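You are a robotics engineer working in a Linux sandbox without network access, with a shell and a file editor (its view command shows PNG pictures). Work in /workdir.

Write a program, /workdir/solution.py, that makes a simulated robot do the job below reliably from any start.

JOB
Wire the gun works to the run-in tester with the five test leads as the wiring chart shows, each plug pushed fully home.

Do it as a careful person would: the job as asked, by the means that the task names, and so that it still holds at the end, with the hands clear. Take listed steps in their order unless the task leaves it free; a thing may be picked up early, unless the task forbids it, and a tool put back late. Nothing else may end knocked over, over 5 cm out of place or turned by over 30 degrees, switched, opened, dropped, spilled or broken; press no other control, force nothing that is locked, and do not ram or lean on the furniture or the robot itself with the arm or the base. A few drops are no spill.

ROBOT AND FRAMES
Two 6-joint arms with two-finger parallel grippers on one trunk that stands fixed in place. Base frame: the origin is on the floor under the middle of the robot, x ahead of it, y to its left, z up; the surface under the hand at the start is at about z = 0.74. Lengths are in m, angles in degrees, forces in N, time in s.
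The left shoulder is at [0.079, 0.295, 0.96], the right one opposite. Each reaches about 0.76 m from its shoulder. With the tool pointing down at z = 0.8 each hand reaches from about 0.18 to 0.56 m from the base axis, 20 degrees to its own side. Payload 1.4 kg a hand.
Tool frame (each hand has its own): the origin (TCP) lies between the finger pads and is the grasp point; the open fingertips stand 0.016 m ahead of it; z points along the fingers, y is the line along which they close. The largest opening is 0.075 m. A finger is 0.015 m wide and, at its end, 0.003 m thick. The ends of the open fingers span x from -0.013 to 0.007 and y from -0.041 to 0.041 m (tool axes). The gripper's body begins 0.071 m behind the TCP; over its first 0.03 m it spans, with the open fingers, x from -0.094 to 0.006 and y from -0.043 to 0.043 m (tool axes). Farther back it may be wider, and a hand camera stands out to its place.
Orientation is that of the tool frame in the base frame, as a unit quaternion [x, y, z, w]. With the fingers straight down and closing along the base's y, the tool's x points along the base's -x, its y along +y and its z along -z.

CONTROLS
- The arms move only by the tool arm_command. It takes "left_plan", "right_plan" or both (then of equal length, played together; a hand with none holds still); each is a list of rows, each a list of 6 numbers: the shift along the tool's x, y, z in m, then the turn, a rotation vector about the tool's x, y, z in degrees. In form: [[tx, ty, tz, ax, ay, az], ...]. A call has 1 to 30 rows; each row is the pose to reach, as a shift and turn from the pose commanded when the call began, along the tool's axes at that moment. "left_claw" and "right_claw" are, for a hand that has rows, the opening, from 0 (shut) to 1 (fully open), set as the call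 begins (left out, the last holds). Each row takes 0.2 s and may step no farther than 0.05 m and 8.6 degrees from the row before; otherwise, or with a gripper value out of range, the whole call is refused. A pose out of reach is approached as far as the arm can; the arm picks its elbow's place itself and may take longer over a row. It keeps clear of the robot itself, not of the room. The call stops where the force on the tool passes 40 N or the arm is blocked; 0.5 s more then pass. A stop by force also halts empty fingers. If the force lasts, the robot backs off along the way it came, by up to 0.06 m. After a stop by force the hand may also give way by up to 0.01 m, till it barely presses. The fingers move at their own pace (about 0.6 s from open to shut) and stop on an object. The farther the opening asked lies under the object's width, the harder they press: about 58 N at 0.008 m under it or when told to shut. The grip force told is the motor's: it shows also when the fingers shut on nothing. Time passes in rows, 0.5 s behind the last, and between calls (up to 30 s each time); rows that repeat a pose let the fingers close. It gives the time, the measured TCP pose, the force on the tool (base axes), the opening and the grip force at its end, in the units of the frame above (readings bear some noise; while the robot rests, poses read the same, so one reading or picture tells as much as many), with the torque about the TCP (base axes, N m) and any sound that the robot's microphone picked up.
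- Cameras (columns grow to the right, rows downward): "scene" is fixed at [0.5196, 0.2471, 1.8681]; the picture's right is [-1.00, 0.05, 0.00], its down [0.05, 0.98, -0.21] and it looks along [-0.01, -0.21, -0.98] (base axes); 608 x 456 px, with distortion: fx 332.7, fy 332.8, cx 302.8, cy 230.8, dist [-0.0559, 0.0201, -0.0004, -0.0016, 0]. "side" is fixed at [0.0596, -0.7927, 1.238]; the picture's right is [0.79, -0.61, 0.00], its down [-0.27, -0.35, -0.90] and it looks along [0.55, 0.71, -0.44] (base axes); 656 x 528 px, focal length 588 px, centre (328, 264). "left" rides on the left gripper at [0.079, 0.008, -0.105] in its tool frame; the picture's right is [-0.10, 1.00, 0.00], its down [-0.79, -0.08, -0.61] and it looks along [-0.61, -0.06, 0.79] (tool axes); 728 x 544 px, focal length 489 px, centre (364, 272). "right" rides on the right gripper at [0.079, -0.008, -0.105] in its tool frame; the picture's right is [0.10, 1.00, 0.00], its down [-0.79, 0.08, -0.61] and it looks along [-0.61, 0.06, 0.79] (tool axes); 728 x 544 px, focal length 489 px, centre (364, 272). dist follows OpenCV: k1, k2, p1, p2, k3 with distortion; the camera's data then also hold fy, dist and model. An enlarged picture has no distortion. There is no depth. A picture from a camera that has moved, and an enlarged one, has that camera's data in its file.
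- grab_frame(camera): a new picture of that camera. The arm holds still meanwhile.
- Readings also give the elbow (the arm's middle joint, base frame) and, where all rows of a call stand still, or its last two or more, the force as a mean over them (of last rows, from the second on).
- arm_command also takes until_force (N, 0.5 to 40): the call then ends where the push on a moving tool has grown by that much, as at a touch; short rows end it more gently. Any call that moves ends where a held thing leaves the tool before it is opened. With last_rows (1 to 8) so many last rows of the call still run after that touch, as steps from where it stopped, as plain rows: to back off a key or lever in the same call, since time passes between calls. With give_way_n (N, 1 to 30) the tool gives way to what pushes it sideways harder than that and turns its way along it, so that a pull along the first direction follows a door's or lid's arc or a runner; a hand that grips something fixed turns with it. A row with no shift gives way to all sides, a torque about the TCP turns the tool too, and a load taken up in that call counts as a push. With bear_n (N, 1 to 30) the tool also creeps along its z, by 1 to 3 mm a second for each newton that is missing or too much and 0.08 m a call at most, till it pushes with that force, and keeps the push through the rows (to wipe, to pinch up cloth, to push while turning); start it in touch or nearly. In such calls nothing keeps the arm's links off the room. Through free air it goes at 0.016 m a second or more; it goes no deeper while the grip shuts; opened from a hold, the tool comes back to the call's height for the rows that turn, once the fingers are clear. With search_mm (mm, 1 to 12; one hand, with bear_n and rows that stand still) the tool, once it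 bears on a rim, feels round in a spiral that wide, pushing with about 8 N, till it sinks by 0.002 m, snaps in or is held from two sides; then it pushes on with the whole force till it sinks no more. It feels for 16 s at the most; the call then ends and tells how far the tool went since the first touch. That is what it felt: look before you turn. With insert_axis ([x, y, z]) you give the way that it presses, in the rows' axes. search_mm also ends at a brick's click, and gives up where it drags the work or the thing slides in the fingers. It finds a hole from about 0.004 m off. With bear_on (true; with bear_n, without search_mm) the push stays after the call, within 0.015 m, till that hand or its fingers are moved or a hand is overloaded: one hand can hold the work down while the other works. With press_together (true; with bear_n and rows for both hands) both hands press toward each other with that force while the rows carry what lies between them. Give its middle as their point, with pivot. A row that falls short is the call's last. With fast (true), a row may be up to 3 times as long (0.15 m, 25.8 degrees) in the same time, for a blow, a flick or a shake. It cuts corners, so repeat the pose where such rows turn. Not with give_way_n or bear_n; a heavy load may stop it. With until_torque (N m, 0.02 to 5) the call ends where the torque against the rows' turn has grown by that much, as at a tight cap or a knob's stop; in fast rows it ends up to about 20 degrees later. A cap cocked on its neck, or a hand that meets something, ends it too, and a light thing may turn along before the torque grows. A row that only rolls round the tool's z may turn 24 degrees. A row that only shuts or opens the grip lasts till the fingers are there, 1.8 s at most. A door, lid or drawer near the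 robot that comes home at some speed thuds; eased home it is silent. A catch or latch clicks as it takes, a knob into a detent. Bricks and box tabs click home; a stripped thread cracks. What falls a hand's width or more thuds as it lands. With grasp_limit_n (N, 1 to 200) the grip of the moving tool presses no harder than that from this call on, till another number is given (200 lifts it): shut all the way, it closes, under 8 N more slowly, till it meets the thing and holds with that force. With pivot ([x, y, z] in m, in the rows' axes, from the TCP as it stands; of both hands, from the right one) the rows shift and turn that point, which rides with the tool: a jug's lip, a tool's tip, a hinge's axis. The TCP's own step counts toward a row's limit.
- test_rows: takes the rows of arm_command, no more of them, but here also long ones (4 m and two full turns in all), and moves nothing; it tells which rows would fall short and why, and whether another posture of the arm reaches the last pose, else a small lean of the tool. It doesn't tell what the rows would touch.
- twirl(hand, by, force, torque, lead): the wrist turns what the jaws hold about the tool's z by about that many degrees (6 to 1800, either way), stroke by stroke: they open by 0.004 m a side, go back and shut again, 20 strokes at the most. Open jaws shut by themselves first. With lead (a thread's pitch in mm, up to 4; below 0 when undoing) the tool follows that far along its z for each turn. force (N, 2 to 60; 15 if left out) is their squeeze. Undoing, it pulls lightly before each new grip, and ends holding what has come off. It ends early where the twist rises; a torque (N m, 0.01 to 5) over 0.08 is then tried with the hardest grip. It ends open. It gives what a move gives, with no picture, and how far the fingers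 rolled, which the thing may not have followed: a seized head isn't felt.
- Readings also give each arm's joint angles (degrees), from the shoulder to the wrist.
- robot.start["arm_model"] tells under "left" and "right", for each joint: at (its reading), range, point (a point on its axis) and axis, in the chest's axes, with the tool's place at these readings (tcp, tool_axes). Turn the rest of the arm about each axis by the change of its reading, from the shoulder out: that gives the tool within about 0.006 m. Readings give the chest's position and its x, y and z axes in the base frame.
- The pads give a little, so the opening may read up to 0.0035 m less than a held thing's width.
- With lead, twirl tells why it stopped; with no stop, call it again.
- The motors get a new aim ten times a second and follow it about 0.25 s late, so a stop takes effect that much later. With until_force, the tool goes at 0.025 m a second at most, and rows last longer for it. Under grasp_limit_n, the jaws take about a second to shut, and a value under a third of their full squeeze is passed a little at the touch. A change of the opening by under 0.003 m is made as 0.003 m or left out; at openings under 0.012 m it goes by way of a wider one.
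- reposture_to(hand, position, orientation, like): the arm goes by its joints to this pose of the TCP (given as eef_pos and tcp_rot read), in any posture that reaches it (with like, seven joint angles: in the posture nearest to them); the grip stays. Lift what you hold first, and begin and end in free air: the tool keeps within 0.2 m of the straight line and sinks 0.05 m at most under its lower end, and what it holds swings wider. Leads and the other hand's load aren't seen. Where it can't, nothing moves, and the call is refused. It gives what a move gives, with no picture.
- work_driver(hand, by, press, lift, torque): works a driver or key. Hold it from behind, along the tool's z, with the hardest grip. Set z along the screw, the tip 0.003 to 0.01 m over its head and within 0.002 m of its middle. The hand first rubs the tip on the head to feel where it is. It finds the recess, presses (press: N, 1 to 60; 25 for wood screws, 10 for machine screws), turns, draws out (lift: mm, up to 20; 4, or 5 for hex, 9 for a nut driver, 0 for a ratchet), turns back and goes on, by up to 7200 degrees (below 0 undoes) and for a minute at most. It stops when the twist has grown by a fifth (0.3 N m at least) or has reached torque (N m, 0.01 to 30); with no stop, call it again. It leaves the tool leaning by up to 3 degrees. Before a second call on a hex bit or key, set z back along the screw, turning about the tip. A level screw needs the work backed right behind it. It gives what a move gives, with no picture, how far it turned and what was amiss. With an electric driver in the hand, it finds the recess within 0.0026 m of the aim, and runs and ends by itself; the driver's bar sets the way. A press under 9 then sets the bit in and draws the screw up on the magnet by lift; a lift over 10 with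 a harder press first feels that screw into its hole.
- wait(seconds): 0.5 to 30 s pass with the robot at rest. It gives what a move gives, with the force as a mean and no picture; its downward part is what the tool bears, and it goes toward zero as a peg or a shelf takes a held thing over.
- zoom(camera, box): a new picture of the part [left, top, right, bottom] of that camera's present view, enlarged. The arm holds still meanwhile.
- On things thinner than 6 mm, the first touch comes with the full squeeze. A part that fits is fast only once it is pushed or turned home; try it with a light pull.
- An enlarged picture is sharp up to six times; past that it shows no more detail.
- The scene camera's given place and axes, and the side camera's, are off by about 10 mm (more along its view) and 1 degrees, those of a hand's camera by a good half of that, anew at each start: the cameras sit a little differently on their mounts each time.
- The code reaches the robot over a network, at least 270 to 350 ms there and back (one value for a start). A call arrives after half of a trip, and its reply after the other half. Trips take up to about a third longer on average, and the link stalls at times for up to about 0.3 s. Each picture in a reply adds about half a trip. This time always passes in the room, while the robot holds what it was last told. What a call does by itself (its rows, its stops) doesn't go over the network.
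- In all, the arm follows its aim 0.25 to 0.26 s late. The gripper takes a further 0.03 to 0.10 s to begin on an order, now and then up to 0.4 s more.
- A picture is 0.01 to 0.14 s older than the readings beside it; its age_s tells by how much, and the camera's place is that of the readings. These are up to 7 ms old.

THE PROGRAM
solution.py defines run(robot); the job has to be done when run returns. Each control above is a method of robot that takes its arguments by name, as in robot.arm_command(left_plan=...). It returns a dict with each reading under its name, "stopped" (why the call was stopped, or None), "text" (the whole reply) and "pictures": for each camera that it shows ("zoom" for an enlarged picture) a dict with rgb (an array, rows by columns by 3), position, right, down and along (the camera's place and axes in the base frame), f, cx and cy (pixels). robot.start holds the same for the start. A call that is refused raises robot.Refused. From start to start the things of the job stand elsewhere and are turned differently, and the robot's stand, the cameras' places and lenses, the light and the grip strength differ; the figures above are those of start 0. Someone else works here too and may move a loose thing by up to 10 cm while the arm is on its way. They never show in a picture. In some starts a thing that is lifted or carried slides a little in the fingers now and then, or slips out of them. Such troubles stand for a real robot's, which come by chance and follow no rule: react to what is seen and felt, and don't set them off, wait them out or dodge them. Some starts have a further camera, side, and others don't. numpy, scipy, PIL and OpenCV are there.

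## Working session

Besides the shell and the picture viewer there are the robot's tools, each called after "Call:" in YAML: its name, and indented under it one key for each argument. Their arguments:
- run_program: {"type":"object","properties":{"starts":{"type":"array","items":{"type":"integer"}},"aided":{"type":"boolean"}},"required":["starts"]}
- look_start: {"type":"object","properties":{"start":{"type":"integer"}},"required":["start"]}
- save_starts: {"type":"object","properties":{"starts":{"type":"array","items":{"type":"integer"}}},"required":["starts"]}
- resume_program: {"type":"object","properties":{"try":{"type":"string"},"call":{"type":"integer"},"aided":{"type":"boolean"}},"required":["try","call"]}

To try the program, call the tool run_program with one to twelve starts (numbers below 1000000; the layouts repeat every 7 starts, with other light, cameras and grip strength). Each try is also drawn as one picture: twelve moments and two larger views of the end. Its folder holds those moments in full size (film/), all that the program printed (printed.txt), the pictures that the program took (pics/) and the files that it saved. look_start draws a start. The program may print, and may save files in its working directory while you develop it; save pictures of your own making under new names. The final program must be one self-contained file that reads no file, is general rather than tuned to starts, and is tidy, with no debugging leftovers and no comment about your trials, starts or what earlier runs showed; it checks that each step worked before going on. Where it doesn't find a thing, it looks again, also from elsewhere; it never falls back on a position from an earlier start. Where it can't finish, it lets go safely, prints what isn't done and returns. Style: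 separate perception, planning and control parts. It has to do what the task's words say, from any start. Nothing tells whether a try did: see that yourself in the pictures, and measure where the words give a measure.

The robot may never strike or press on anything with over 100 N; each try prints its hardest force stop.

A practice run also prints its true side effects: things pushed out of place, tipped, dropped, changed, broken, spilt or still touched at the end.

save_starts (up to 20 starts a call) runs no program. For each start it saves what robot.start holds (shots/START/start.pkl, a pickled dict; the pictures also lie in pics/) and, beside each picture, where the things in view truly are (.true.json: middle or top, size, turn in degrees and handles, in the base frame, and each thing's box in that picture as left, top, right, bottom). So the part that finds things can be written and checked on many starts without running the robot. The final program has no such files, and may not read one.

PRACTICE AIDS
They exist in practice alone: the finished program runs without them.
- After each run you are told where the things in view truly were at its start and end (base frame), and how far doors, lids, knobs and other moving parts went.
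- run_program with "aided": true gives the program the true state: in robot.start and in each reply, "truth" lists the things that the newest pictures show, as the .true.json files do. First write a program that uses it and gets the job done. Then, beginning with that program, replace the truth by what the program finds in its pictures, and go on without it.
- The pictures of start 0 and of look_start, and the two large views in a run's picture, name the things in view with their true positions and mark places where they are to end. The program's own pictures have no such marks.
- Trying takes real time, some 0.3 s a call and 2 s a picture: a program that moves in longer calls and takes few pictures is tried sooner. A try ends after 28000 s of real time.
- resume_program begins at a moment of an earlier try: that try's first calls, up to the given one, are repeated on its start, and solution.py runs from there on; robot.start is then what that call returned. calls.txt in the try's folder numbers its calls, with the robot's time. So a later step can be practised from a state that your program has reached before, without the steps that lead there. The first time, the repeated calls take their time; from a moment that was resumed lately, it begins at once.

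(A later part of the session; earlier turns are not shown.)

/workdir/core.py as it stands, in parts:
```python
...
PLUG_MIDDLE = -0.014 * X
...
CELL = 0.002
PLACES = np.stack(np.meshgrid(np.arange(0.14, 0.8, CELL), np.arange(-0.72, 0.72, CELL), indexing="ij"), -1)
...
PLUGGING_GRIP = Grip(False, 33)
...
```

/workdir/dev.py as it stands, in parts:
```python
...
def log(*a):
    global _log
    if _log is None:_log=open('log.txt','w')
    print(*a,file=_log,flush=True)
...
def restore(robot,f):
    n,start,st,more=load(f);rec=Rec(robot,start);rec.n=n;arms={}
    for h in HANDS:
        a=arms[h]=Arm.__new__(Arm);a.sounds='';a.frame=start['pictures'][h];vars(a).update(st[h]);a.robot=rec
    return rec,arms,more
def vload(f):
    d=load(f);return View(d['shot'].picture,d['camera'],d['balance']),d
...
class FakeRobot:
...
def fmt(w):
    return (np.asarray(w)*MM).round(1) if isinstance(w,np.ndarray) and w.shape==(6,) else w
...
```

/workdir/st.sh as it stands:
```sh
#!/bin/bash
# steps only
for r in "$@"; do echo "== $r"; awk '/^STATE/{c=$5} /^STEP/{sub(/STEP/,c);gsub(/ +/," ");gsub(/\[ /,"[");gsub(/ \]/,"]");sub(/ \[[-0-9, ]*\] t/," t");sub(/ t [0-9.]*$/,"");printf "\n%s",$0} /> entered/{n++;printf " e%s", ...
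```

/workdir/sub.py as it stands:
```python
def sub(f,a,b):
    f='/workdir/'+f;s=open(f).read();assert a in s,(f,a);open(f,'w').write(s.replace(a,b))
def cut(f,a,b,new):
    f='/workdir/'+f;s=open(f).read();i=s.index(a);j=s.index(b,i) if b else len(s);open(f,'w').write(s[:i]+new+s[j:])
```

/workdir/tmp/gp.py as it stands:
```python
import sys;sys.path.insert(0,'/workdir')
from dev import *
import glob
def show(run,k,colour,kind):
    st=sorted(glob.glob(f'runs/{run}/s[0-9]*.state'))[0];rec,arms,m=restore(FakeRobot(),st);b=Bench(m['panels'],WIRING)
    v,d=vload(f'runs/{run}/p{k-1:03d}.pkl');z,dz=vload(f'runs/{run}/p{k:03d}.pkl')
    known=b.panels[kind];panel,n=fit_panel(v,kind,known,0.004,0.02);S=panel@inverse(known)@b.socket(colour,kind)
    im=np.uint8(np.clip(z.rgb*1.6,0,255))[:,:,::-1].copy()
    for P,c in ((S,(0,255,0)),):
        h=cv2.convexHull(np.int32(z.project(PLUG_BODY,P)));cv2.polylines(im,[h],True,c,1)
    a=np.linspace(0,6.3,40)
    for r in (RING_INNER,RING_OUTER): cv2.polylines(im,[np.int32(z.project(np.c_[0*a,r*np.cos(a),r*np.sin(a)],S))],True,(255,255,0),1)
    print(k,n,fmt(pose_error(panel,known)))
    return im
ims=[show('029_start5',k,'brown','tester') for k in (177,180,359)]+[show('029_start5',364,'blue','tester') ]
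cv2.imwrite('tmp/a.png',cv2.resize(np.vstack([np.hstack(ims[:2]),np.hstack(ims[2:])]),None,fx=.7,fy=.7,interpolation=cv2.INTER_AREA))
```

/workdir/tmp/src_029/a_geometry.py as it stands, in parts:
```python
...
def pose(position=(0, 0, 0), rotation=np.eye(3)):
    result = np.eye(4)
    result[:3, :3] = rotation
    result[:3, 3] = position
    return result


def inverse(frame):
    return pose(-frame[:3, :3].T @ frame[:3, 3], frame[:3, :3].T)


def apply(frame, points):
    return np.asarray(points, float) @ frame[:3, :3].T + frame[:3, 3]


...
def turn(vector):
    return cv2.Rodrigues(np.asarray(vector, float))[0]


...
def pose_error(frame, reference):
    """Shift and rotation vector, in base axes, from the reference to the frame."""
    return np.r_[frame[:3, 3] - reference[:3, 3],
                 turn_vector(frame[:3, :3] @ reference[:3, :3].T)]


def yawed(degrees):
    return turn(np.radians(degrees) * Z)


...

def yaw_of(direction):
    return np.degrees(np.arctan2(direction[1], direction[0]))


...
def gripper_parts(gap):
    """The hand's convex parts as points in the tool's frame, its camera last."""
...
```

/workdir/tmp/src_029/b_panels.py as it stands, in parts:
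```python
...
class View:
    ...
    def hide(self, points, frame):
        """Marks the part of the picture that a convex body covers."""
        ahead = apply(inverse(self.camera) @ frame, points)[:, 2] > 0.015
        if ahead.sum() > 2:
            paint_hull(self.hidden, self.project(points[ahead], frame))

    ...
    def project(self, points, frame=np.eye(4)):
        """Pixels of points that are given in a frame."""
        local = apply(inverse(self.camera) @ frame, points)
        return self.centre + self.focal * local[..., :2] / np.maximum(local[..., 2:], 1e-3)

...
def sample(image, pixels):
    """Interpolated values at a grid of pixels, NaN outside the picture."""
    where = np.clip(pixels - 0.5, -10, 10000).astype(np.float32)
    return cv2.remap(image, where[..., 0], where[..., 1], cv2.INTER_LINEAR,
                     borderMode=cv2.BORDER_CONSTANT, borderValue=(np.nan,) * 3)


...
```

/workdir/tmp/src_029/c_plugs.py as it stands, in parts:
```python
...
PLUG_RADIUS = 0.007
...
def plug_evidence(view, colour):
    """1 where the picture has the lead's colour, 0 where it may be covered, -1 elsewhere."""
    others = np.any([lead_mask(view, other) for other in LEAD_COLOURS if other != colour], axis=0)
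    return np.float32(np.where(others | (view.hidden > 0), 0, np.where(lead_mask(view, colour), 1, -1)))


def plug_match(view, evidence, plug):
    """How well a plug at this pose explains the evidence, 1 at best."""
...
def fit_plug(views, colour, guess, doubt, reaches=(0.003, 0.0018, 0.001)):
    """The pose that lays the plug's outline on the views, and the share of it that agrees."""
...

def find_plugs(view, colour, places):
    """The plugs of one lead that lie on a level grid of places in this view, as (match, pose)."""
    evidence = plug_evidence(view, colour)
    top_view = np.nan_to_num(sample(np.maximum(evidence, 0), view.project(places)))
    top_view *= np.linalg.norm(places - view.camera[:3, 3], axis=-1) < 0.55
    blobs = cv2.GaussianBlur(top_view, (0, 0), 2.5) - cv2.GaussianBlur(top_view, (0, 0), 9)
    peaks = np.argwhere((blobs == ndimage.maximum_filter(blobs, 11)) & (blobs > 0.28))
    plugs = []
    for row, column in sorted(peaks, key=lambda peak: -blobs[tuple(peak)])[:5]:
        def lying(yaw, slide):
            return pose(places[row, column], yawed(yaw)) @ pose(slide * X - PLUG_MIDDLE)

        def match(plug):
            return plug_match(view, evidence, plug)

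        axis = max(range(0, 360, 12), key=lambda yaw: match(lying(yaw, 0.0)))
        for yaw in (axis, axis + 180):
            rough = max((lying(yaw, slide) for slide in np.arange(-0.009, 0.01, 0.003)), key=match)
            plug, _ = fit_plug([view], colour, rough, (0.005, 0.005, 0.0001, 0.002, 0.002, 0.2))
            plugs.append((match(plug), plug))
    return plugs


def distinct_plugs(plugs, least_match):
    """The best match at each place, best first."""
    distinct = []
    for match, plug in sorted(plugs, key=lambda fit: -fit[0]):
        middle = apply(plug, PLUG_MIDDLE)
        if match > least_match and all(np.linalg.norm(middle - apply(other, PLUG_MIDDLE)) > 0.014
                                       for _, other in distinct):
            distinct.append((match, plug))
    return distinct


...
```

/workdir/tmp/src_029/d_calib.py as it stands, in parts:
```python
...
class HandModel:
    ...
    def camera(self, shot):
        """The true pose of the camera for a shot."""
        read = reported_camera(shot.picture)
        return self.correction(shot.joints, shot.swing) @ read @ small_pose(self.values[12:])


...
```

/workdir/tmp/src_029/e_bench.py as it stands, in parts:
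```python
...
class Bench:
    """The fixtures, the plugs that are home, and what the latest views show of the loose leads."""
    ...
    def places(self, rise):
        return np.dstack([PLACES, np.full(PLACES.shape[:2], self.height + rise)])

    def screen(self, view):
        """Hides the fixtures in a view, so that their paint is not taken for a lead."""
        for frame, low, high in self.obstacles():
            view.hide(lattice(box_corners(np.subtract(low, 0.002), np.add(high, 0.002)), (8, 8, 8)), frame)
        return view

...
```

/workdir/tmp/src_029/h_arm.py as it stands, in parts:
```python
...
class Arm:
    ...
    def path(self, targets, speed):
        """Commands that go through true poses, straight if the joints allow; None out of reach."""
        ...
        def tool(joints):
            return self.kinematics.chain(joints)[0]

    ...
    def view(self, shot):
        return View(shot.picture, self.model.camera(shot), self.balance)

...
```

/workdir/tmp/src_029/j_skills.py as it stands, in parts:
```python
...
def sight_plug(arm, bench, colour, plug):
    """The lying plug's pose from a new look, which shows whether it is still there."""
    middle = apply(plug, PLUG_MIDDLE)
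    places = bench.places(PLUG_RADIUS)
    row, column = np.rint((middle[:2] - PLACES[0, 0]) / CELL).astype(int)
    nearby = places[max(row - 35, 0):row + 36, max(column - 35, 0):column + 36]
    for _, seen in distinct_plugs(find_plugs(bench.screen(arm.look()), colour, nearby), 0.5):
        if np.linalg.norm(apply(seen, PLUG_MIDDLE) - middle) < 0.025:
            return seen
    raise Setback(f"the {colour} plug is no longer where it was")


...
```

View /workdir/tmp/a.png

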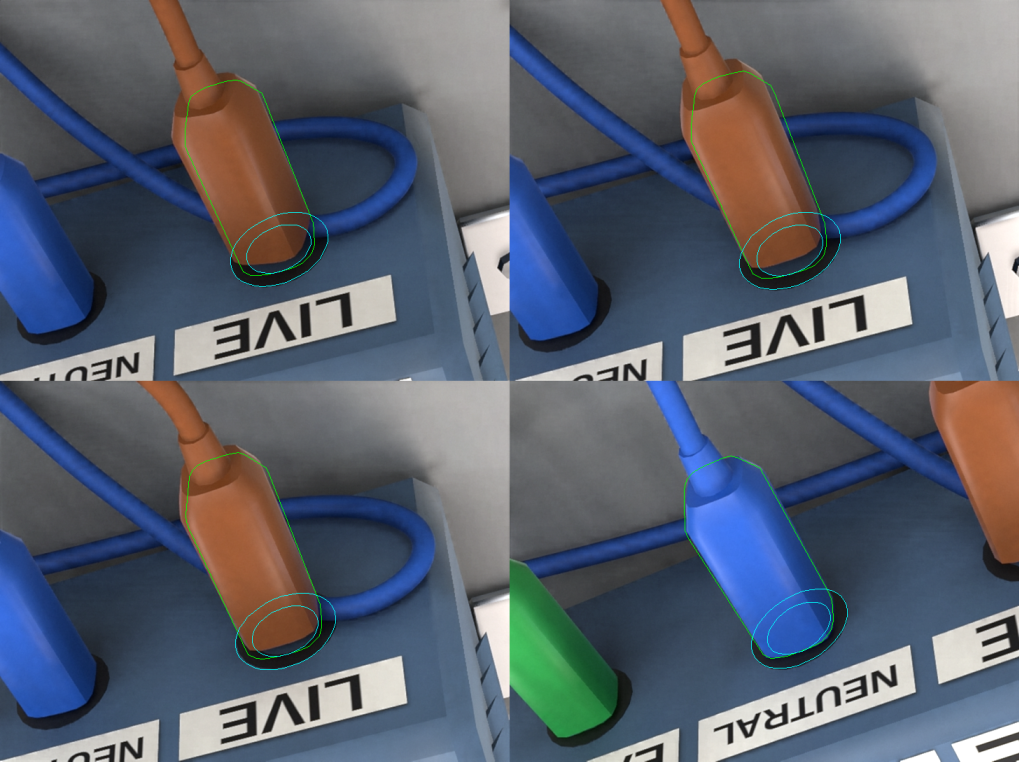

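```bash
cd /workdir; for r in 029_start1 029_start4 029_start2 029_start3 029_start6; do echo $r; awk '/picture/{p=$NF} /> gap/{print p,$0}' runs/$r/log.txt | sed -E 's/ +/ /g;s/\[ /[/' | awk '{g=substr($7,2)+0; if(g<-0.8)print}'; done; ./st.sh 029_start4 029_start2 029_start3 029_start6 | cut -c1-240
```

```text
029_start1
395 > gap 0 0.8 0.78 [-1.1 0.3 0.7 27.6 0.6 -1.7]
399 > gap 0 0.93 0.86 [-0.9 0. -0.3 2.8 0.8 -0.4]
411 > gap 0 0.92 0.9 [-1.4 0. 0. 0. 0.3 0.4]
029_start4
291 > gap 0 0.93 0.89 [-1. 0. -0.2 4. 0.8 -0.2]
303 > gap 0 0.92 0.91 [-1.3 0.1 0. -1.5 0.2 0. ]
029_start2
029_start3
146 > gap 0 0.93 0.85 [-1.2 0. 0.7 -4.3 1. -0.1]
254 > gap 0 0.91 0.89 [-1.1 0. 0.2 -11.8 -0.4 -0.4]
256 > gap 0 0.91 0.92 [-1.1 0.1 -0.1 -6.4 0. -0.6]
029_start6
== 029_start4

80 drag blue L [.36 .27] 152 r3 -> [.41 .04]
105 drag blue L [.40 .04] -115 f12 -> [.37 -0.1]
119 IN blue L [.36 -.10] -101 tester P8! g0.3
152 drag blue L [.24 .34] 114 r3 -> [.35 .44]
168 IN blue L [.34 .44] 92 gun P8! g-0.
212 drag brown R [.39 -.29] -169 r22 -> [.31 -.06]
226 IN brown R [.31 -.06] 124 gun P8 e12.3 P15! g-0.4
262 drag brown R [.22 -.38] -131 f3 -> [.29 -.04] < R stopped.>
277 drag brown R [.22 -.38] -131 f3 -> [.29 -.04] < R stopped.>
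303 pull brown R [.26 -.34] 48 r3 -> [.32 -.26]
325 drag brown R [.25 -.32] -110 r3 -> [.39 -.36]
339 IN brown R [.38 -.36] -45 tester P8 e13.4 P15! g0.8
386 drag green L [.39 .39] 157 r3 -> [.29 0.1]
400 IN green L [.28 .10] -114 tester P8 e10.9 P15! g1.3
436 IN green L [.36 .51] 115 gun P8 e10.6 P15! g1.1
487 drag red R [.41 -.45] -169 r3 -> [.35 -.22]
511 drag red L [.32 -.21] 140 r33 -> [.29 -.04] < L stopped.>
546 drag red L [.32 -.21] 141 r33 -> [.29 -.04] < L stopped.>
578 drag red R [.41 -.51] -142 r3 -> [.27 -.14]
592 IN red R [.26 -.14] 107 gun P8 e11.1 P15! g1.1
628 IN red R [.33 -.17] 96 tester P8 e10.5 P15! g0.3
675 drag yellow L [.47 .52] 143 r3 -> [.29 0.1]
690 IN yellow L [.28 .10] -113 tester P8! g1.2
727 IN yellow L [.47 .51] 64 gun P8 e10.3 P15! g0.2 g-1. g0.3 g0.3 g0.2 g0. g0. g-1.3 P15 P18 P21 P25 g-0.1 g0.2 g0.2 g0.4
END []
== 029_start2

84 drag brown R [.35 -.32] 150 r3 -> [.39 -0.1]
98 IN brown R [.39 -.13] 81 gun P8 e12.3 P15! g1.2
138 drag brown R [.37 -.44] -151 r3 -> [.35 -.08]
152 IN brown R [.35 -.07] 103 tester P8 e11.9 P15! g0.6
211 drag red L [.36 -.14] 116 r22 -> [.37 .06] < L stopped.>
233 drag red L [.36 -.14] 115 r22 -> [.37 .06]
247 IN red R [.36 .06] 79 gun P8 e14.6 P15! g0.9
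284 IN red R [0.5 -.47] -70 tester P8 e10.6 P15! g0.8
343 drag blue L [.39 .30] 166 r3 -> [.35 .04]
368 drag blue L [.34 .04] -105 r3 -> [.33 -.04]
382 IN blue L [.33 -.02] -97 tester P8 e10.5 P15! g0.9
418 drag blue L [.40 .38] 175 r3 -> [.33 0.]
442 drag blue L [.33 .00] -109 r3 -> [.33 -.06]
456 IN blue L [.34 -.01] -98 gun P8 e13.3 P15! g0.
511 drag yellow L [.37 .44] 144 r3 -> [.35 .06]
536 IN yellow L [.29 .53] 118 tester P8 e11.6 P15! g0.9
572 IN yellow L [.30 -.00] -72 gun P8 e12.5 P15! g2.2
619 drag green L [.50 .37] 166 r3 -> [.39 .56]
655 IN green L [.38 .55] 115 tester P8 e11. P15! g1.
721 pull green L [.46 .26] 78 f-8 -> [.28 .38]
742 IN green L [.35 .32] 53 gun P8 e11. P15! g0.9 g-0.1 g-0. g-0.3 g-0.5 g-0. g-0.1 g-0. g0.3 g0.3 g0.3
END []
== 029_start3

84 drag brown R [.39 -.30] -177 r22 -> [.39 -.06]
98 IN brown R [.39 -.06] 91 gun P8 e11.7 P15! g0.7
135 drag brown R [.22 -.40] -157 r3 -> [.33 -.08]
149 IN brown R [.33 -.07] 101 tester P8 e11.8 P15! g1.2
198 drag blue L [.39 .32] 165 r12 -> [.39 .02]
212 IN blue L [.39 .02] -93 tester P8 e12.6 P15! g0.4
256 drag blue L [.40 .37] 172 r3 -> [.33 .04]
270 IN blue L [.33 .04] -84 gun P8 e12.9 P15! g0.8
317 drag green L [.50 .36] -180 r3 -> [.37 .06]
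344 drag green L [.36 .06] -101 r3 -> [.39 -.02]
360 IN green L [.39 -.01] -84 tester P8 e12.5 P15! g-1.2 g0.3
407 drag green L [.47 .46] 150 r3 -> [.35 .04]
424 IN green L [.35 .04] -77 gun P8 e10.1 P15! g1.2
473 drag red R [.48 -.46] -154 r3 -> [.31 -0.2]
488 IN red R [.30 -.20] 107 gun P8! g-0.2
525 IN red R [.51 -.56] -92 tester P8 e12.9 P15! g0.3
584 drag yellow L [.44 .49] 152 r3 -> [.53 0.3]
610 drag yellow L [.45 .53] 161 r3 -> [.31 0.2]
624 IN yellow L [.30 .20] -92 tester P8 e11.2 P15! g0.7
660 drag yellow L [.54 .30] 26 f3 -> [.49 .42]
676 IN yellow L [.48 .42] 58 gun P8! g-1.1 g-1.1 P15 P18 P21 P25 g-0.5 g0.2 g0.2 g-0.5 g0.1 g-0.7 g-0.4 g0. g0.3 g0.2 g0.2
END []
== 029_start6

80 drag blue L [.40 .18] 179 r22 -> [.39 -.02]
106 drag blue L [.24 .16] 158 r-8 -> [.33 -.02]
120 IN blue L [.32 -.01] -120 tester P8 e11.8 P15! g-0.6
168 drag blue L [.39 -.01] -110 f3 -> [.35 -0.1]
192 drag blue L [.34 -.09] -121 r3 -> [.27 -.16]
225 IN blue L [.27 -.15] -141 gun P8 e12.5 P15! g-0.4
273 drag red R [.35 -.34] -173 r3 -> [.27 -.54]
308 drag red R [.33 -.26] 142 r3 -> [.39 -.14]
323 IN red R [.39 -.14] 88 gun P8 e12.6 P15! g0.4
359 drag red R [.26 -.53] -152 r3 -> [.37 -.16]
373 IN red R [.36 -.15] 87 tester P8 e10.4 P15! g0.6
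432 drag green L [.39 .36] -147 r3 -> [.35 .14]
448 IN green L [.34 .13] -99 tester P8 e10.5 P15! g0.8
495 pull green L [.35 .21] 165 r12 -> [.26 .24] < L hand is held back.> <Beginning anew, as the L hand is held back.>
519 IN green L [.34 .26] 17 gun P8 e11.2 P15! g0.8
569 drag brown R [.46 -.35] 167 r3 -> [.27 -.54]
605 pull brown R [.46 -.29] 119 r-8 -> [.46 -.44]
639 drag brown R [.26 -.52] 178 r3 -> [.43 -.32]
654 IN brown R [.42 -.31] 77 gun P8 e12.8 P15! g1.4
690 IN brown R [.46 -.32] -16 tester P8 e10.9 P15! g0.3
737 drag yellow L [.37 .48] -172 r3 -> [.53 .32]
761 drag yellow L [.37 .52] -170 r3 -> [.47 0.3]
777 IN yellow L [.46 .29] -86 tester P8 e10.3 P15! g-0.6
813 drag yellow L [.53 .32] 24 f12 -> [.51 .42]
827 IN yellow L [.50 .41] 45 gun P8 e10.2 P15! g0.5 g0.3 g0.3 g0.4 g0. g0.2 g-0.3 g0. g0.4 g0.3 g0.2
END []
```

```bash
cd /workdir; sed -i '/^ims=/,$d' tmp/gp.py; cat >> tmp/gp.py <<'E'
if __name__=='__main__':
    A=[a.split(':') for a in sys.argv[1:]]
    ims=[cv2.resize(show(r,int(k),c,{'t':'tester','g':'gun works'}[p]),(400,299),interpolation=cv2.INTER_AREA) for r,k,c,p in A]
    while len(ims)%3: ims.append(ims[0]*0)
    cv2.imwrite('tmp/a.png',np.vstack([np.hstack(ims[i:i+3]) for i in range(0,len(ims),3)]))
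E
python3 tmp/gp.py 029_start1:399:blue:t 029_start1:411:yellow:g 029_start4:291:brown:t 029_start4:303:brown:g 029_start3:256:yellow:g 029_start3:146:green:t
```

```text
399 111 [ 0.5  2.4 -1.9  0.5 -0.   0.5]
411 28 [-0.6 -0.4  0.2 -0.2  0.6 -0.7]
291 94 [-1.  -0.7  0.6 -0.2  0.7 -0.1]
303 21 [-0.8  1.2 -0.5  0.1  0.1  0.1]
256 229 [ 0.  -0.3 -0.1 -0.2 -0.  -0. ]
146 246 [-0.  -0.   0.2  0.  -0.1  0. ]
```

View /workdir/tmp/a.png

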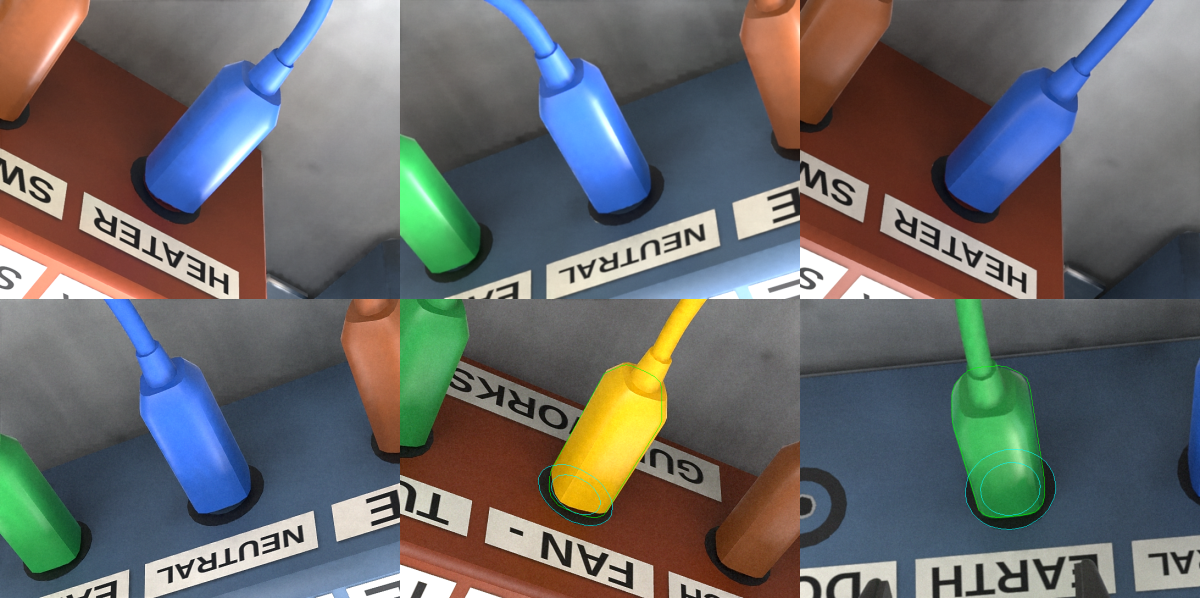

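```bash
cd /workdir; cat > tmp/sh.py <<'E'
import re,glob,numpy as np
rows=[]
for f in sorted(glob.glob('runs/02[789]_start*/log.txt')):
    held=False;pic=None;col=None;k=0
    for l in open(f):
        if l.startswith('STEP'): held=False;col=l.split()[2];step=l.split()[1];k=0
        if 'picture' in l: pic=l.split()[-1]
        if '> grasp' in l: held=True
        m=re.match(r'\s*> zoom ([0-9.]+) \[(.*)\]',l)
        if m: rows.append((held,float(m[1]),f.split('/')[1],pic,col,m[2].split(),k));k+=held
for h in (True,False):
    s=np.array([r[1] for r in rows if r[0]==h]);print(h,len(s),np.percentile(s,[0,2,5,10,25,50,90]))
    for r in sorted([r for r in rows if r[0]==h],key=lambda r:r[1])[:14]: print('  ',r[1:5],' '.join(r[5]),r[6])
E=np.array([[float(x) for x in r[5]] for r in rows if r[0] and r[6]>0]);print(np.percentile(np.abs(E),[50,90,98,100],axis=0))
E
python3 tmp/sh.py
```

```text
True 209 [0.09 0.29 0.31 0.32 0.36 0.38 0.42]
   (0.09, '029_start0', '175', 'blue') 0.4 -0.1 0.4 0.1 -1.7 -0.1 1
   (0.23, '029_start0', '47', 'blue') 0.5 0.3 -2.1 -0.1 0.9 -0.5 1
   (0.26, '029_start6', '194', 'green') 0.1 -0.3 0.5 0.1 0.6 0.1 0
   (0.28, '029_start0', '318', 'red') -2.1 0.1 2.3 0.1 -4.4 0.1 1
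   (0.29, '029_start0', '360', 'yellow') -2.1 -0.4 2. 0. -3.2 0.3 1
   (0.29, '029_start0', '361', 'yellow') -0.9 0.2 0.1 0.1 0.5 -0.3 2
   (0.3, '029_start0', '48', 'blue') -0.1 -0.2 0.5 -0.3 -4.7 0.1 2
   (0.3, '029_start0', '460', 'green') 0.3 -0.1 0.4 0.1 0.3 -0.2 2
   (0.3, '029_start3', '91', 'blue') -0.6 -0.7 -0.5 0.1 0.2 -0.4 1
   (0.3, '029_start5', '207', 'green') -0.1 0.2 -0.2 0. -0. -0.4 1
   (0.31, '029_start2', '288', 'green') -0. -0. -0.2 -0.1 0.2 -0. 2
   (0.31, '029_start3', '88', 'blue') -0.4 -0.3 -0.1 0.1 -0.1 -0. 0
   (0.31, '029_start3', '92', 'blue') 0.3 0.4 0.8 0.1 -0.1 0.3 2
   (0.31, '029_start5', '204', 'green') -0.4 -0.4 0. 0.2 -0.3 -0.2 0
False 238 [0.27   0.6674 0.7885 0.837  0.89   0.91   0.93  ]
   (0.27, '029_start1', '328', 'green') 4.7 0.3 7.8 -24.7 2.3 1.6 0
   (0.28, '029_start1', '316', 'green') 2. -0.2 2.7 45.9 -1.7 -2.5 0
   (0.56, '029_start0', '290', 'blue') 6.9 -1. -13. 51.4 8. -4.1 0
   (0.6, '029_start0', '275', 'blue') 4.1 -0.5 -5.7 11.8 3.1 1.2 0
   (0.66, '029_start0', '62', 'blue') -2.6 -1.3 -2.5 81. -0.8 0.7 0
   (0.67, '029_start0', '256', 'blue') 6.6 -0.9 -8.5 -0.6 -1.1 -0.2 0
   (0.74, '029_start0', '510', 'blue') 2.3 -1. 5.4 17.8 9.1 -9. 0
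   (0.74, '029_start1', '206', 'blue') 7.9 0.7 -3. 0.6 -4.6 1.4 0
   (0.77, '029_start0', '454', 'green') 0.5 -0.5 0.6 -0. -1.2 -0. 0
   (0.77, '029_start1', '199', 'blue') 7.4 0.2 -3.8 0.1 -4.7 -0.4 0
   (0.77, '029_start5', '148', 'brown') -0.6 -0.2 -3.2 6.7 -2.3 -1.8 0
   (0.78, '029_start6', '193', 'green') 0.8 -1.2 0.4 0.4 -0.2 -0. 0
   (0.79, '029_start1', '265', 'yellow') 0.4 0.4 0.1 1.6 1.3 -0.5 0
   (0.8, '029_start0', '167', 'blue') 0.6 0. 2.2 1.5 -0.3 -0.1 0
[[ 0.3    0.2    0.2    0.1    0.2    0.1  ]
 [ 0.76   0.6    0.7    0.2    0.5    0.36 ]
 [ 0.932  1.1    2.032  0.432  3.264  0.5  ]
 [ 2.1    1.5    2.3   88.1    4.7    0.8  ]]
```

```bash
cd /workdir; export OMP_NUM_THREADS=1; cat > tmp/hp.py <<'E'
import sys;sys.path.insert(0,'/workdir')
from dev import *
import glob
def pitched(frame, degrees, about=PLUG_MIDDLE):
    return frame @ pose(about, turn(np.radians(degrees) * Y)) @ pose(-about)
def look(f):
    v,d=vload(f)
    for part in gripper_parts(d['shot'].gap)[:-1]: v.hide(part,d['tool'])
    v.hidden=cv2.dilate(v.hidden,np.ones((3,3)),iterations=round(v.focal/400));return v,d
def zooms(pat,want=True):
    rows=[]
    for f in sorted(glob.glob(f'runs/{pat}/log.txt')):
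        held=False
        for l in open(f):
            if l.startswith('STEP'): held=False;col=l.split()[2];k=0
            if 'picture' in l: pic=int(l.split()[-1])
            if '> grasp' in l: held=True
            if l.strip().startswith('> zoom'):
                if held==want: rows.append((f.split('/')[1],pic,col,k))
                k+=held
    return rows
if __name__=='__main__':
  t=time.time();G=inverse(PLUGGING_GRIP.tool)[:3,3];about=PLUGGING_GRIP.tool[:3,3]
  for run,pic,col,k in zooms('029_start[015]'):
    if k==2 and run!='029_start0': continue
    v,d=look(f'runs/{run}/p{pic:03d}.pkl');P=d['tool']@inverse(PLUGGING_GRIP.tool);ev=plug_evidence(v,col);out=[]
    for p in (0,-12,12,-24,24,-36,36):
        Q,s=fit_plug([v],col,pitched(P,p,about),(0.002,0.0005,0.002,0.01,0.04,0.01));out.append((plug_match(v,ev,Q),s,p,fmt(pose_error(inverse(P)@Q,np.eye(4)))))
    b=max(out,key=lambda o:o[0]+o[1])
    print(run[-1],pic,col[:2],k,'nom %.2f %.2f'%out[0][:2],out[0][3][[0,2,4]],'' if b is out[0] else 'best %.2f %.2f %d %s'%(*b[:3],b[3][[0,2,4]]))
  print(time.time()-t)
E
python3 tmp/hp.py
```

```text
0 44 bl 0 nom 0.63 0.39 [-0.2 -0.1 -1.1] 
0 47 bl 1 nom 0.59 0.22 [ 0.7 -2.4  2. ] best 0.52 0.31 36 [-10.6 -13.9  37.5]
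0 48 bl 2 nom 0.66 0.26 [ 2.  -2.5 -1.6] 
0 81 bl 0 nom 0.41 0.39 [-0.4  0.3 -0.7] best 0.62 0.30 24 [ -4.4 -10.3  24.4]
0 84 bl 1 nom 0.70 0.41 [-0.5  0.1 -0.9] 
0 85 bl 2 nom 0.76 0.40 [-0.4 -0.1 -2.1] 
0 172 bl 0 nom 0.62 0.39 [-1.1  0.8  0.2] 
0 175 bl 1 nom 0.22 0.09 [-0.1  2.5 -5.1] best 0.61 0.29 36 [-15.9 -14.9  47.7]
0 192 br 0 nom 0.58 0.37 [-0.1  0.9 -0.7] 
0 195 br 1 nom 0.61 0.32 [-0.5  1.  -0.6] 
0 209 br 0 nom 0.62 0.39 [-1.2  0.6 -0.6] 
0 212 br 1 nom 0.56 0.30 [-1.8  1.5 -3.6] 
0 213 br 2 nom 0.69 0.36 [-1.9  1.7 -3.6] 
0 230 bl 0 nom 0.61 0.43 [-1.4 -0.6 -1.2] 
0 233 bl 1 nom 0.70 0.43 [-2.2 -0.7 -0.8] 
0 234 bl 2 nom 0.76 0.42 [-1.7 -0.7 -1.4] 
0 315 re 0 nom 0.71 0.36 [-1.   1.  -0.7] 
0 318 re 1 nom 0.75 0.36 [-1.6  2.9 -6.9] 
0 329 re 0 nom 0.73 0.40 [-1.6  0.7 -1.4] 
0 332 re 1 nom 0.74 0.36 [-2.4  0.7 -1.7] 
0 333 re 2 nom 0.73 0.39 [-2.1  0.5 -2.3] 
0 357 ye 0 nom 0.77 0.39 [ 0.3 -0.  -1.7] 
0 360 ye 1 nom 0.75 0.32 [-2.7  2.2 -4.2] 
0 361 ye 2 nom 0.76 0.30 [-2.7  1.8 -4.2] 
0 373 ye 0 nom 0.72 0.40 [-0.4 -0.1 -1. ] 
0 376 ye 1 nom 0.77 0.42 [-0.5 -0.3 -1. ] 
0 391 ye 0 nom 0.72 0.32 [-1.8 -2.1  2.9] 
0 394 ye 1 nom 0.62 0.26 [-3.8 -1.8  8. ] best 0.62 0.38 12 [-2.2 -8.3 13.7]
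0 395 ye 2 nom 0.73 0.40 [-1.1 -2.   0.7] 
0 440 gr 0 nom 0.38 0.41 [-2.1  0.2 -0.9] best 0.66 0.31 24 [ -6.  -10.2  24.1]
0 443 gr 1 nom 0.75 0.41 [-2.2  0.2 -0.5] 
0 444 gr 2 nom 0.64 0.30 [-4.7 -0.3  5.8] best 0.69 0.42 12 [-2.8 -3.4  4.7]
0 456 gr 0 nom 0.51 0.41 [-1.6  0.3 -0.4] 
0 459 gr 1 nom 0.74 0.39 [-1.5  0.2 -0.7] 
0 460 gr 2 nom 0.65 0.30 [-1.1  0.5 -0.5] 
1 67 br 0 nom 0.58 0.32 [-0.4  1.1 -1. ] 
1 70 br 1 nom 0.59 0.34 [-0.1  1.  -1.3] 
1 86 br 0 nom 0.68 0.34 [-0.4  1.2 -0.9] 
1 89 br 1 nom 0.63 0.37 [-1.7  1.3 -0.1] 
1 180 bl 0 nom 0.33 0.37 [-1.3  0.1 -0.5] best 0.62 0.50 24 [  0.7 -12.5  22. ]
1 183 bl 1 nom 0.70 0.38 [-1.7  0.6 -0.6] 
1 208 bl 0 nom 0.65 0.42 [-2.8  0.2  0. ] 
1 211 bl 1 nom 0.69 0.41 [-2.9  0.1  0.2] 
1 230 re 0 nom 0.60 0.37 [-1.4  0.5 -0.6] 
1 233 re 1 nom 0.72 0.39 [-1.6  0.7 -0.4] 
1 246 re 0 nom 0.69 0.36 [-0.3  0.5  0.2] 
1 249 re 1 nom 0.70 0.38 [-0.5  0.1  0.2] 
1 270 ye 0 nom 0.76 0.41 [-2.1  0.4 -0.9] 
1 273 ye 1 nom 0.77 0.40 [-2.2  0.9 -1.1] 
1 286 ye 0 nom 0.75 0.36 [-0.6  0.9 -0.6] 
1 289 ye 1 nom 0.73 0.41 [-0.9 -1.2  3.1] 
1 362 gr 0 nom 0.75 0.42 [-1.9  0.3 -1. ] 
1 365 gr 1 nom 0.76 0.40 [-2.   0.4 -1.4] 
1 376 gr 0 nom 0.44 0.31 [-0.8  0.7 -0.3] best 0.60 0.34 24 [ -4.3 -10.   24.6]
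1 379 gr 1 nom 0.73 0.37 [-0.5  0.1 -0.8] 
1 388 gr 0 nom 0.61 0.42 [-8.6  2.4  8.6] 
1 391 gr 1 nom 0.70 0.32 [-2.7  0.8  5.2] 
5 55 bl 0 nom 0.73 0.39 [-1.3  0.6 -1.6] 
5 58 bl 1 nom 0.65 0.38 [-1.7  0.8 -1.6] 
5 86 bl 0 nom 0.38 0.43 [ 0.  -1.8  0.5] best 0.63 0.32 24 [ -2.2 -12.1  23.3]
5 89 bl 1 nom 0.71 0.44 [-0.9 -1.6  0.7] 
5 134 br 0 nom 0.69 0.38 [-0.5  1.3 -1.5] 
5 137 br 1 nom 0.64 0.31 [ 0.6  1.6 -2.2] 
5 168 br 0 nom 0.54 0.30 [ 4.3 -3.9  1.9] best 0.57 0.32 24 [ -4.  -10.8  20.6]
5 171 br 1 nom 0.66 0.40 [-1.8 -1.2 -0.4] 
5 204 gr 0 nom 0.42 0.18 [-0.6  0.4 -0.3] 
5 207 gr 1 nom 0.41 0.18 [-0.4  0.2 -2.1] 
5 223 gr 0 nom 0.57 0.38 [-0.   0.5 -0.3] 
5 226 gr 1 nom 0.67 0.34 [-0.2  0.6 -0.7] 
5 255 ye 0 nom 0.72 0.38 [ 0.2  0.7 -0. ] 
5 258 ye 1 nom 0.74 0.38 [0.2 0.7 0.2] best 0.76 0.37 -12 [ 2.5  0.1 -1. ]
5 271 ye 0 nom 0.75 0.42 [-1.7  0.2 -0.7] 
5 274 ye 1 nom 0.77 0.39 [-1.3  0.5 -1.3] 
5 316 re 0 nom 0.38 0.37 [-1.4  1.1 -0.5] best 0.63 0.22 24 [  5.7 -16.   24.2]
5 319 re 1 nom 0.74 0.39 [-1.4  0.8 -0.7] 
5 337 re 0 nom 0.73 0.39 [-0.6 -0.5 -0.9] 
5 340 re 1 nom 0.73 0.40 [-1.6  0.2 -0.8] 
6.368325710296631
```

```bash
cd /workdir; export OMP_NUM_THREADS=1; cat > tmp/e1.py <<'E'
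import sys;sys.path.insert(0,'/workdir')
from sub import *
sub('src/a_geometry.py','''def yaw_of(direction):''','''def pitched(frame, degrees, about=(0, 0, 0)):
    """The frame with its x axis tipped down, about a point given in it."""
    return frame @ pose(about, turn(np.radians(degrees) * Y)) @ pose(np.negative(about))


def pitch_of(direction):
    return np.degrees(np.arcsin(-direction[2]))


def yaw_of(direction):''')
cut('src/c_plugs.py','def find_plugs(','def distinct_plugs(','''def find_plugs(view, colour, places, pitches=(0,)):
    """The plugs of one lead that lie on a level grid of places in this view, as (match, pose)."""
    evidence = plug_evidence(view, colour)
    top_view = np.nan_to_num(sample(np.maximum(evidence, 0), view.project(places)))
    top_view *= np.linalg.norm(places - view.camera[:3, 3], axis=-1) < 0.55
    blobs = cv2.GaussianBlur(top_view, (0, 0), 2.5) - cv2.GaussianBlur(top_view, (0, 0), 9)
    peaks = np.argwhere((blobs == ndimage.maximum_filter(blobs, 11)) & (blobs > 0.28))
    plugs = []
    for (row, column), pitch in product(sorted(peaks, key=lambda peak: -blobs[tuple(peak)])[:5], pitches):
        def lying(yaw, slide):
            return pitched(pose(places[row, column], yawed(yaw)) @ pose(slide * X - PLUG_MIDDLE), pitch)

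        def match(plug):
            return plug_match(view, evidence, plug)

        axis = max(range(0, 360, 12), key=lambda yaw: match(lying(yaw, 0.0)))
        for yaw in (axis, axis + 180):
            rough = max((lying(yaw, slide) for slide in np.arange(-0.009 - 0.0005 * pitch, 0.01, 0.003)), key=match)
            plug, _ = fit_plug([view], colour, rough, (0.005, 0.005, 0.0001, 0.002, 0.002, 0.2))
            plugs.append((match(plug), plug))
    return plugs


''')
E
python3 tmp/e1.py; ./build.sh; cat > tmp/sp.py <<'E'
import sys;sys.path.insert(0,'/workdir');sys.path.insert(0,'/workdir/tmp')
from hp import *
def sights(pat):
    rows=[]
    for f in sorted(glob.glob(f'runs/{pat}/log.txt')):
        want=None
        for l in open(f):
            if l.startswith('STATE'): st=l.split()[1]
            if l.startswith('STEP') and l.split()[1]!='pull':
                m=re.match(r'STEP (\S+) (\S+) \S+ \[\s*(\S+)\s+(\S+?)\s*\] (\S+)',l);want=(m[1],m[2],float(m[3]),float(m[4]),float(m[5]))
            if 'picture' in l and want: rows.append([f.split('/')[1],st,int(l.split()[-1]),*want,False]);want=None
            if 'no longer where' in l and 'plug' in l: rows[-1][-1]=True
    return rows
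if __name__=='__main__':
  for run,st,pic,step,col,x,y,yaw,gone in sights(sys.argv[1]):
    if len(sys.argv)>2 and not gone: continue
    rec,arms,m=restore(FakeRobot(),f'runs/{run}/{st}.state');b=Bench(m['panels'],WIRING);b.seated=m['seated']
    v,d=look(f'runs/{run}/p{pic:03d}.pkl');plug=pose([x,y,b.height+PLUG_RADIUS],yawed(yaw));middle=apply(plug,PLUG_MIDDLE)
    row,column=np.rint((middle[:2]-PLACES[0,0])/CELL).astype(int);nearby=b.places(PLUG_RADIUS)[max(row-35,0):row+36,max(column-35,0):column+36]
    b.screen(v);out=''
    for p in (0,11,22):
        F=[(round(float(mm),2),fmt(pose_error(inverse(plug)@s,np.eye(4)))[[0,1,5]]) for mm,s in distinct_plugs(find_plugs(v,col,nearby,(p,)),0.0) if np.linalg.norm(apply(s,PLUG_MIDDLE)-middle)<0.03][:1]
        out+=f' |{p} '+(f'{F[0][0]} {F[0][1].round(0)}' if F else '-')
    print(run[-1],pic,step[:2],col[:2],'GONE' if gone else '',re.sub(r' +',' ',out).replace('. ',' ').replace('[ ','['))
E
python3 tmp/sp.py '029_start[01]'
```

```text
0 38 dr bl   |0 0.84 [-1 -0 -1.] |11 0.77 [0 -0 -1.] |22 0.68 [2 -1 -2.]
0 41 pl bl   |0 0.86 [1 0 -0.] |11 0.79 [-4 0 -1.] |22 0.69 [-1 0 0.]
0 61 dr bl   |0 0.74 [-6 0 -1.] |11 0.64 [-3 1 -0.] |22 0.61 [-34 0 -172.]
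0 69 dr bl   |0 0.86 [-0 -0 -0.] |11 0.76 [1 -0 2.] |22 0.7 [2 -1 -2.]
0 72 pl bl   |0 0.81 [-31 -1 -180.] |11 0.78 [-2 -0 0.] |22 0.69 [-8 -0 1.]
0 78 pl bl   |0 0.83 [-0 -1 -1.] |11 0.79 [-2 -0 -0.] |22 0.67 [-3 -0 0.]
0 154 pl bl GONE  |0 0.41 [8 0 -5.] |11 0.44 [-2 1 -4.] |22 0.63 [-1 1 -3.]
0 160 pl bl GONE  |0 0.38 [-31 3 177.] |11 0.42 [-2 1 -4.] |22 0.62 [-1 1 -3.]
0 166 dr bl   |0 0.86 [-1 -0 -0.] |11 0.77 [1 -0 0.] |22 0.71 [1 -0 -1.]
0 169 pl bl   |0 0.89 [1 0 0.] |11 0.76 [0 0 0.] |22 0.68 [0 0 0.]
0 186 dr br   |0 0.83 [-2 -1 0.] |11 0.76 [-1 -1 -1.] |22 0.69 [-0 -1 -0.]
0 189 pl br   |0 0.82 [-0 -1 0.] |11 0.74 [-6 -1 2.] |22 0.64 [-11 -1 -0.]
0 203 dr br   |0 0.86 [-2 0 1.] |11 0.79 [-1 0 0.] |22 0.76 [-0 1 1.]
0 206 pl br   |0 0.81 [0 -0 -0.] |11 0.69 [-0 -0 1.] |22 0.62 [-8 -0 2.]
0 227 pl bl   |0 0.88 [2 1 0.] |11 0.77 [-1 1 1.] |22 0.69 [0 1 1.]
0 243 pl bl GONE  |0 0.43 [13 -2 -10.] |11 0.44 [-1 0 -5.] |22 0.67 [0 0 -4.]
0 249 pl bl GONE  |0 0.43 [-25 4 172.] |11 0.42 [-1 1 -6.] |22 0.66 [1 0 -5.]
0 255 dr bl   |0 0.72 [1 0 -6.] |11 0.75 [0 0 -5.] |22 0.83 [-0 0 -5.]
0 262 pl bl GONE  |0 0.36 [13 -4 -13.] |11 0.45 [10 -3 -10.] |22 0.58 [0 -0 -7.]
0 268 pl bl GONE  |0 0.36 [13 -3 -13.] |11 0.48 [10 -2 -11.] |22 0.58 [1 -0 -6.]
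0 274 dr bl   |0 0.7 [2 0 -8.] |11 0.73 [1 0 -7.] |22 0.81 [1 0 -7.]
0 277 pl bl GONE  |0 0.4 [-32 -0 -180.] |11 0.54 [6 -0 -0.] |22 0.65 [1 -0 -0.]
0 283 pl bl GONE  |0 0.38 [-25 2 176.] |11 0.53 [5 -0 -4.] |22 0.66 [-1 0 -3.]
0 289 dr bl   |0 0.61 [6 -0 -4.] |11 0.68 [3 -0 -4.] |22 0.76 [-2 -0 -4.]
0 301 dr re   |0 0.91 [-2 -0 1.] |11 0.85 [-0 -0 1.] |22 0.8 [1 -0 1.]
0 309 dr re   |0 0.94 [0 0 1.] |11 0.91 [-1 0 2.] |22 0.8 [-2 0 3.]
0 312 pl re   |0 0.9 [3 1 2.] |11 0.79 [2 1 1.] |22 0.72 [0 1 3.]
0 326 pl re   |0 0.89 [0 -1 -1.] |11 0.78 [-0 -1 0.] |22 0.66 [-10 -1 4.]
0 347 dr ye   |0 0.91 [1 -1 0.] |11 0.85 [2 -1 -0.] |22 0.73 [4 -1 -1.]
0 354 pl ye   |0 0.88 [0 0 0.] |11 0.82 [-1 0 -0.] |22 0.72 [-2 0 -0.]
0 370 pl ye   |0 0.91 [1 1 1.] |11 0.82 [-4 1 1.] |22 0.71 [-1 1 1.]
0 382 pl ye   |0 0.78 [-28 -1 -178.] |11 0.78 [1 0 2.] |22 0.73 [-0 -0 2.]
0 388 pl ye   |0 0.82 [2 -3 6.] |11 0.79 [-0 -3 5.] |22 0.74 [0 -3 3.]
0 437 pl gr   |0 0.93 [2 0 -1.] |11 0.78 [2 0 -1.] |22 0.7 [0 0 -0.]
0 453 pl gr   |0 0.87 [2 0 -1.] |11 0.81 [-2 0 -1.] |22 0.68 [1 -0 -1.]
0 487 pl bl   |0 0.51 [-20 13 144.] |11 0.54 [8 -2 -15.] |22 0.4 [10 2 10.]
0 498 pl bl   |0 0.51 [-22 12 153.] |11 0.56 [5 -0 -10.] |22 0.52 [5 1 4.]
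0 509 dr bl   |0 0.69 [-6 1 -0.] |11 0.75 [-5 1 -3.] |22 0.76 [-4 1 -4.]
0 512 pl bl   |0 0.52 [-18 9 157.] |11 0.64 [7 -2 -18.] |22 0.54 [4 5 -1.]
0 518 pl bl GONE  |0 0.46 [-10 10 149.] |11 0.55 [10 -2 -25.] |22 0.52 [8 7 3.]
1 37 dr bl   |0 0.79 [4 -2 -1.] |11 0.65 [5 -2 -1.] |22 0.64 [-26 -2 176.]
1 49 dr bl   |0 0.86 [-1 2 -0.] |11 0.79 [1 2 -0.] |22 0.75 [1 2 0.]
1 61 dr br   |0 0.81 [-0 -0 -1.] |11 0.64 [1 0 1.] |22 0.63 [-30 -0 -176.]
1 64 pl br   |0 0.7 [-1 -0 -0.] |11 0.58 [-2 -0 1.] |22 0.56 [-11 -0 3.]
1 80 dr br   |0 0.7 [-1 -1 -0.] |11 0.65 [0 -1 0.] |22 0.58 [2 -0 1.]
1 83 pl br   |0 0.77 [1 1 1.] |11 0.65 [0 1 2.] |22 0.54 [-12 1 6.]
1 132 dr bl   |0 0.7 [-2 -2 1.] |11 0.66 [-1 -2 2.] |22 0.58 [1 -2 3.]
1 140 dr bl   |0 0.81 [-1 0 0.] |11 0.54 [0 -0 -5.] |22 0.5 [2 -0 -5.]
1 147 dr bl   |0 0.92 [1 -2 1.] |11 0.9 [-0 -2 -0.] |22 0.83 [-4 -2 -1.]
1 150 pl bl   |0 0.73 [-29 -1 -180.] |11 0.76 [1 -1 -1.] |22 0.74 [-0 -1 -0.]
1 156 pl bl   |0 0.64 [-32 -1 179.] |11 0.67 [-2 -1 -2.] |22 0.73 [-4 -1 -2.]
1 162 pl bl   |0 0.64 [-30 -2 178.] |11 0.67 [0 -3 -2.] |22 0.76 [1 -3 -2.]
1 168 pl bl   |0 0.66 [-31 -2 179.] |11 0.69 [-2 -2 -1.] |22 0.75 [-3 -2 -1.]
1 174 dr bl   |0 0.83 [-1 -1 -0.] |11 0.76 [-0 -1 -1.] |22 0.74 [1 -1 -0.]
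1 177 pl bl   |0 0.86 [1 -1 -0.] |11 0.78 [-3 -1 1.] |22 0.68 [0 -1 0.]
1 191 dr bl   |0 0.87 [2 -1 -0.] |11 0.76 [0 -1 -1.] |22 0.72 [3 -2 -3.]
1 198 pl bl   |0 0.75 [0 -0 0.] |11 0.68 [-4 -0 0.] |22 0.55 [-1 -1 -1.]
1 205 pl bl   |0 0.73 [-0 -1 -3.] |11 0.67 [-1 -1 -2.] |22 0.55 [-12 0 -2.]
1 224 dr re   |0 0.88 [-1 1 1.] |11 0.83 [0 1 1.] |22 0.8 [2 1 1.]
1 227 pl re   |0 0.78 [1 0 0.] |11 0.73 [-5 0 2.] |22 0.64 [-10 0 2.]
1 243 pl re   |0 0.88 [1 -0 0.] |11 0.8 [-1 -0 1.] |22 0.71 [-0 -0 1.]
1 264 dr ye   |0 0.86 [-1 -0 -0.] |11 0.83 [1 -0 -1.] |22 0.78 [2 -0 -1.]
1 267 pl ye   |0 0.87 [3 -2 1.] |11 0.81 [2 -2 -0.] |22 0.73 [1 -2 -0.]
1 283 pl ye   |0 0.84 [3 -2 -1.] |11 0.78 [-3 -2 -1.] |22 0.69 [-9 -2 -2.]
1 304 dr gr GONE  |0 0.49 [-1 6 57.] |11 0.46 [-2 8 62.] |22 0.56 [-1 1 43.]
1 315 dr gr   |0 0.5 [-2 1 27.] |11 0.46 [-6 6 61.] |22 0.45 [-3 3 39.]
1 327 dr gr   |0 0.52 [-3 -2 8.] |11 0.42 [2 -4 -11.] |22 0.5 [3 -4 -7.]
1 356 dr gr   |0 0.66 [1 -1 -5.] |11 0.8 [2 -1 -2.] |22 0.71 [3 -1 -4.]
1 359 pl gr   |0 0.9 [2 -2 -1.] |11 0.79 [-0 -2 -2.] |22 0.7 [-1 -2 -2.]
1 373 pl gr   |0 0.71 [2 -1 -0.] |11 0.66 [-4 -1 -0.] |22 0.62 [-11 -1 -2.]
1 385 pl gr   |0 0.77 [6 2 2.] |11 0.77 [2 0 -0.] |22 0.71 [-7 2 2.]
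```

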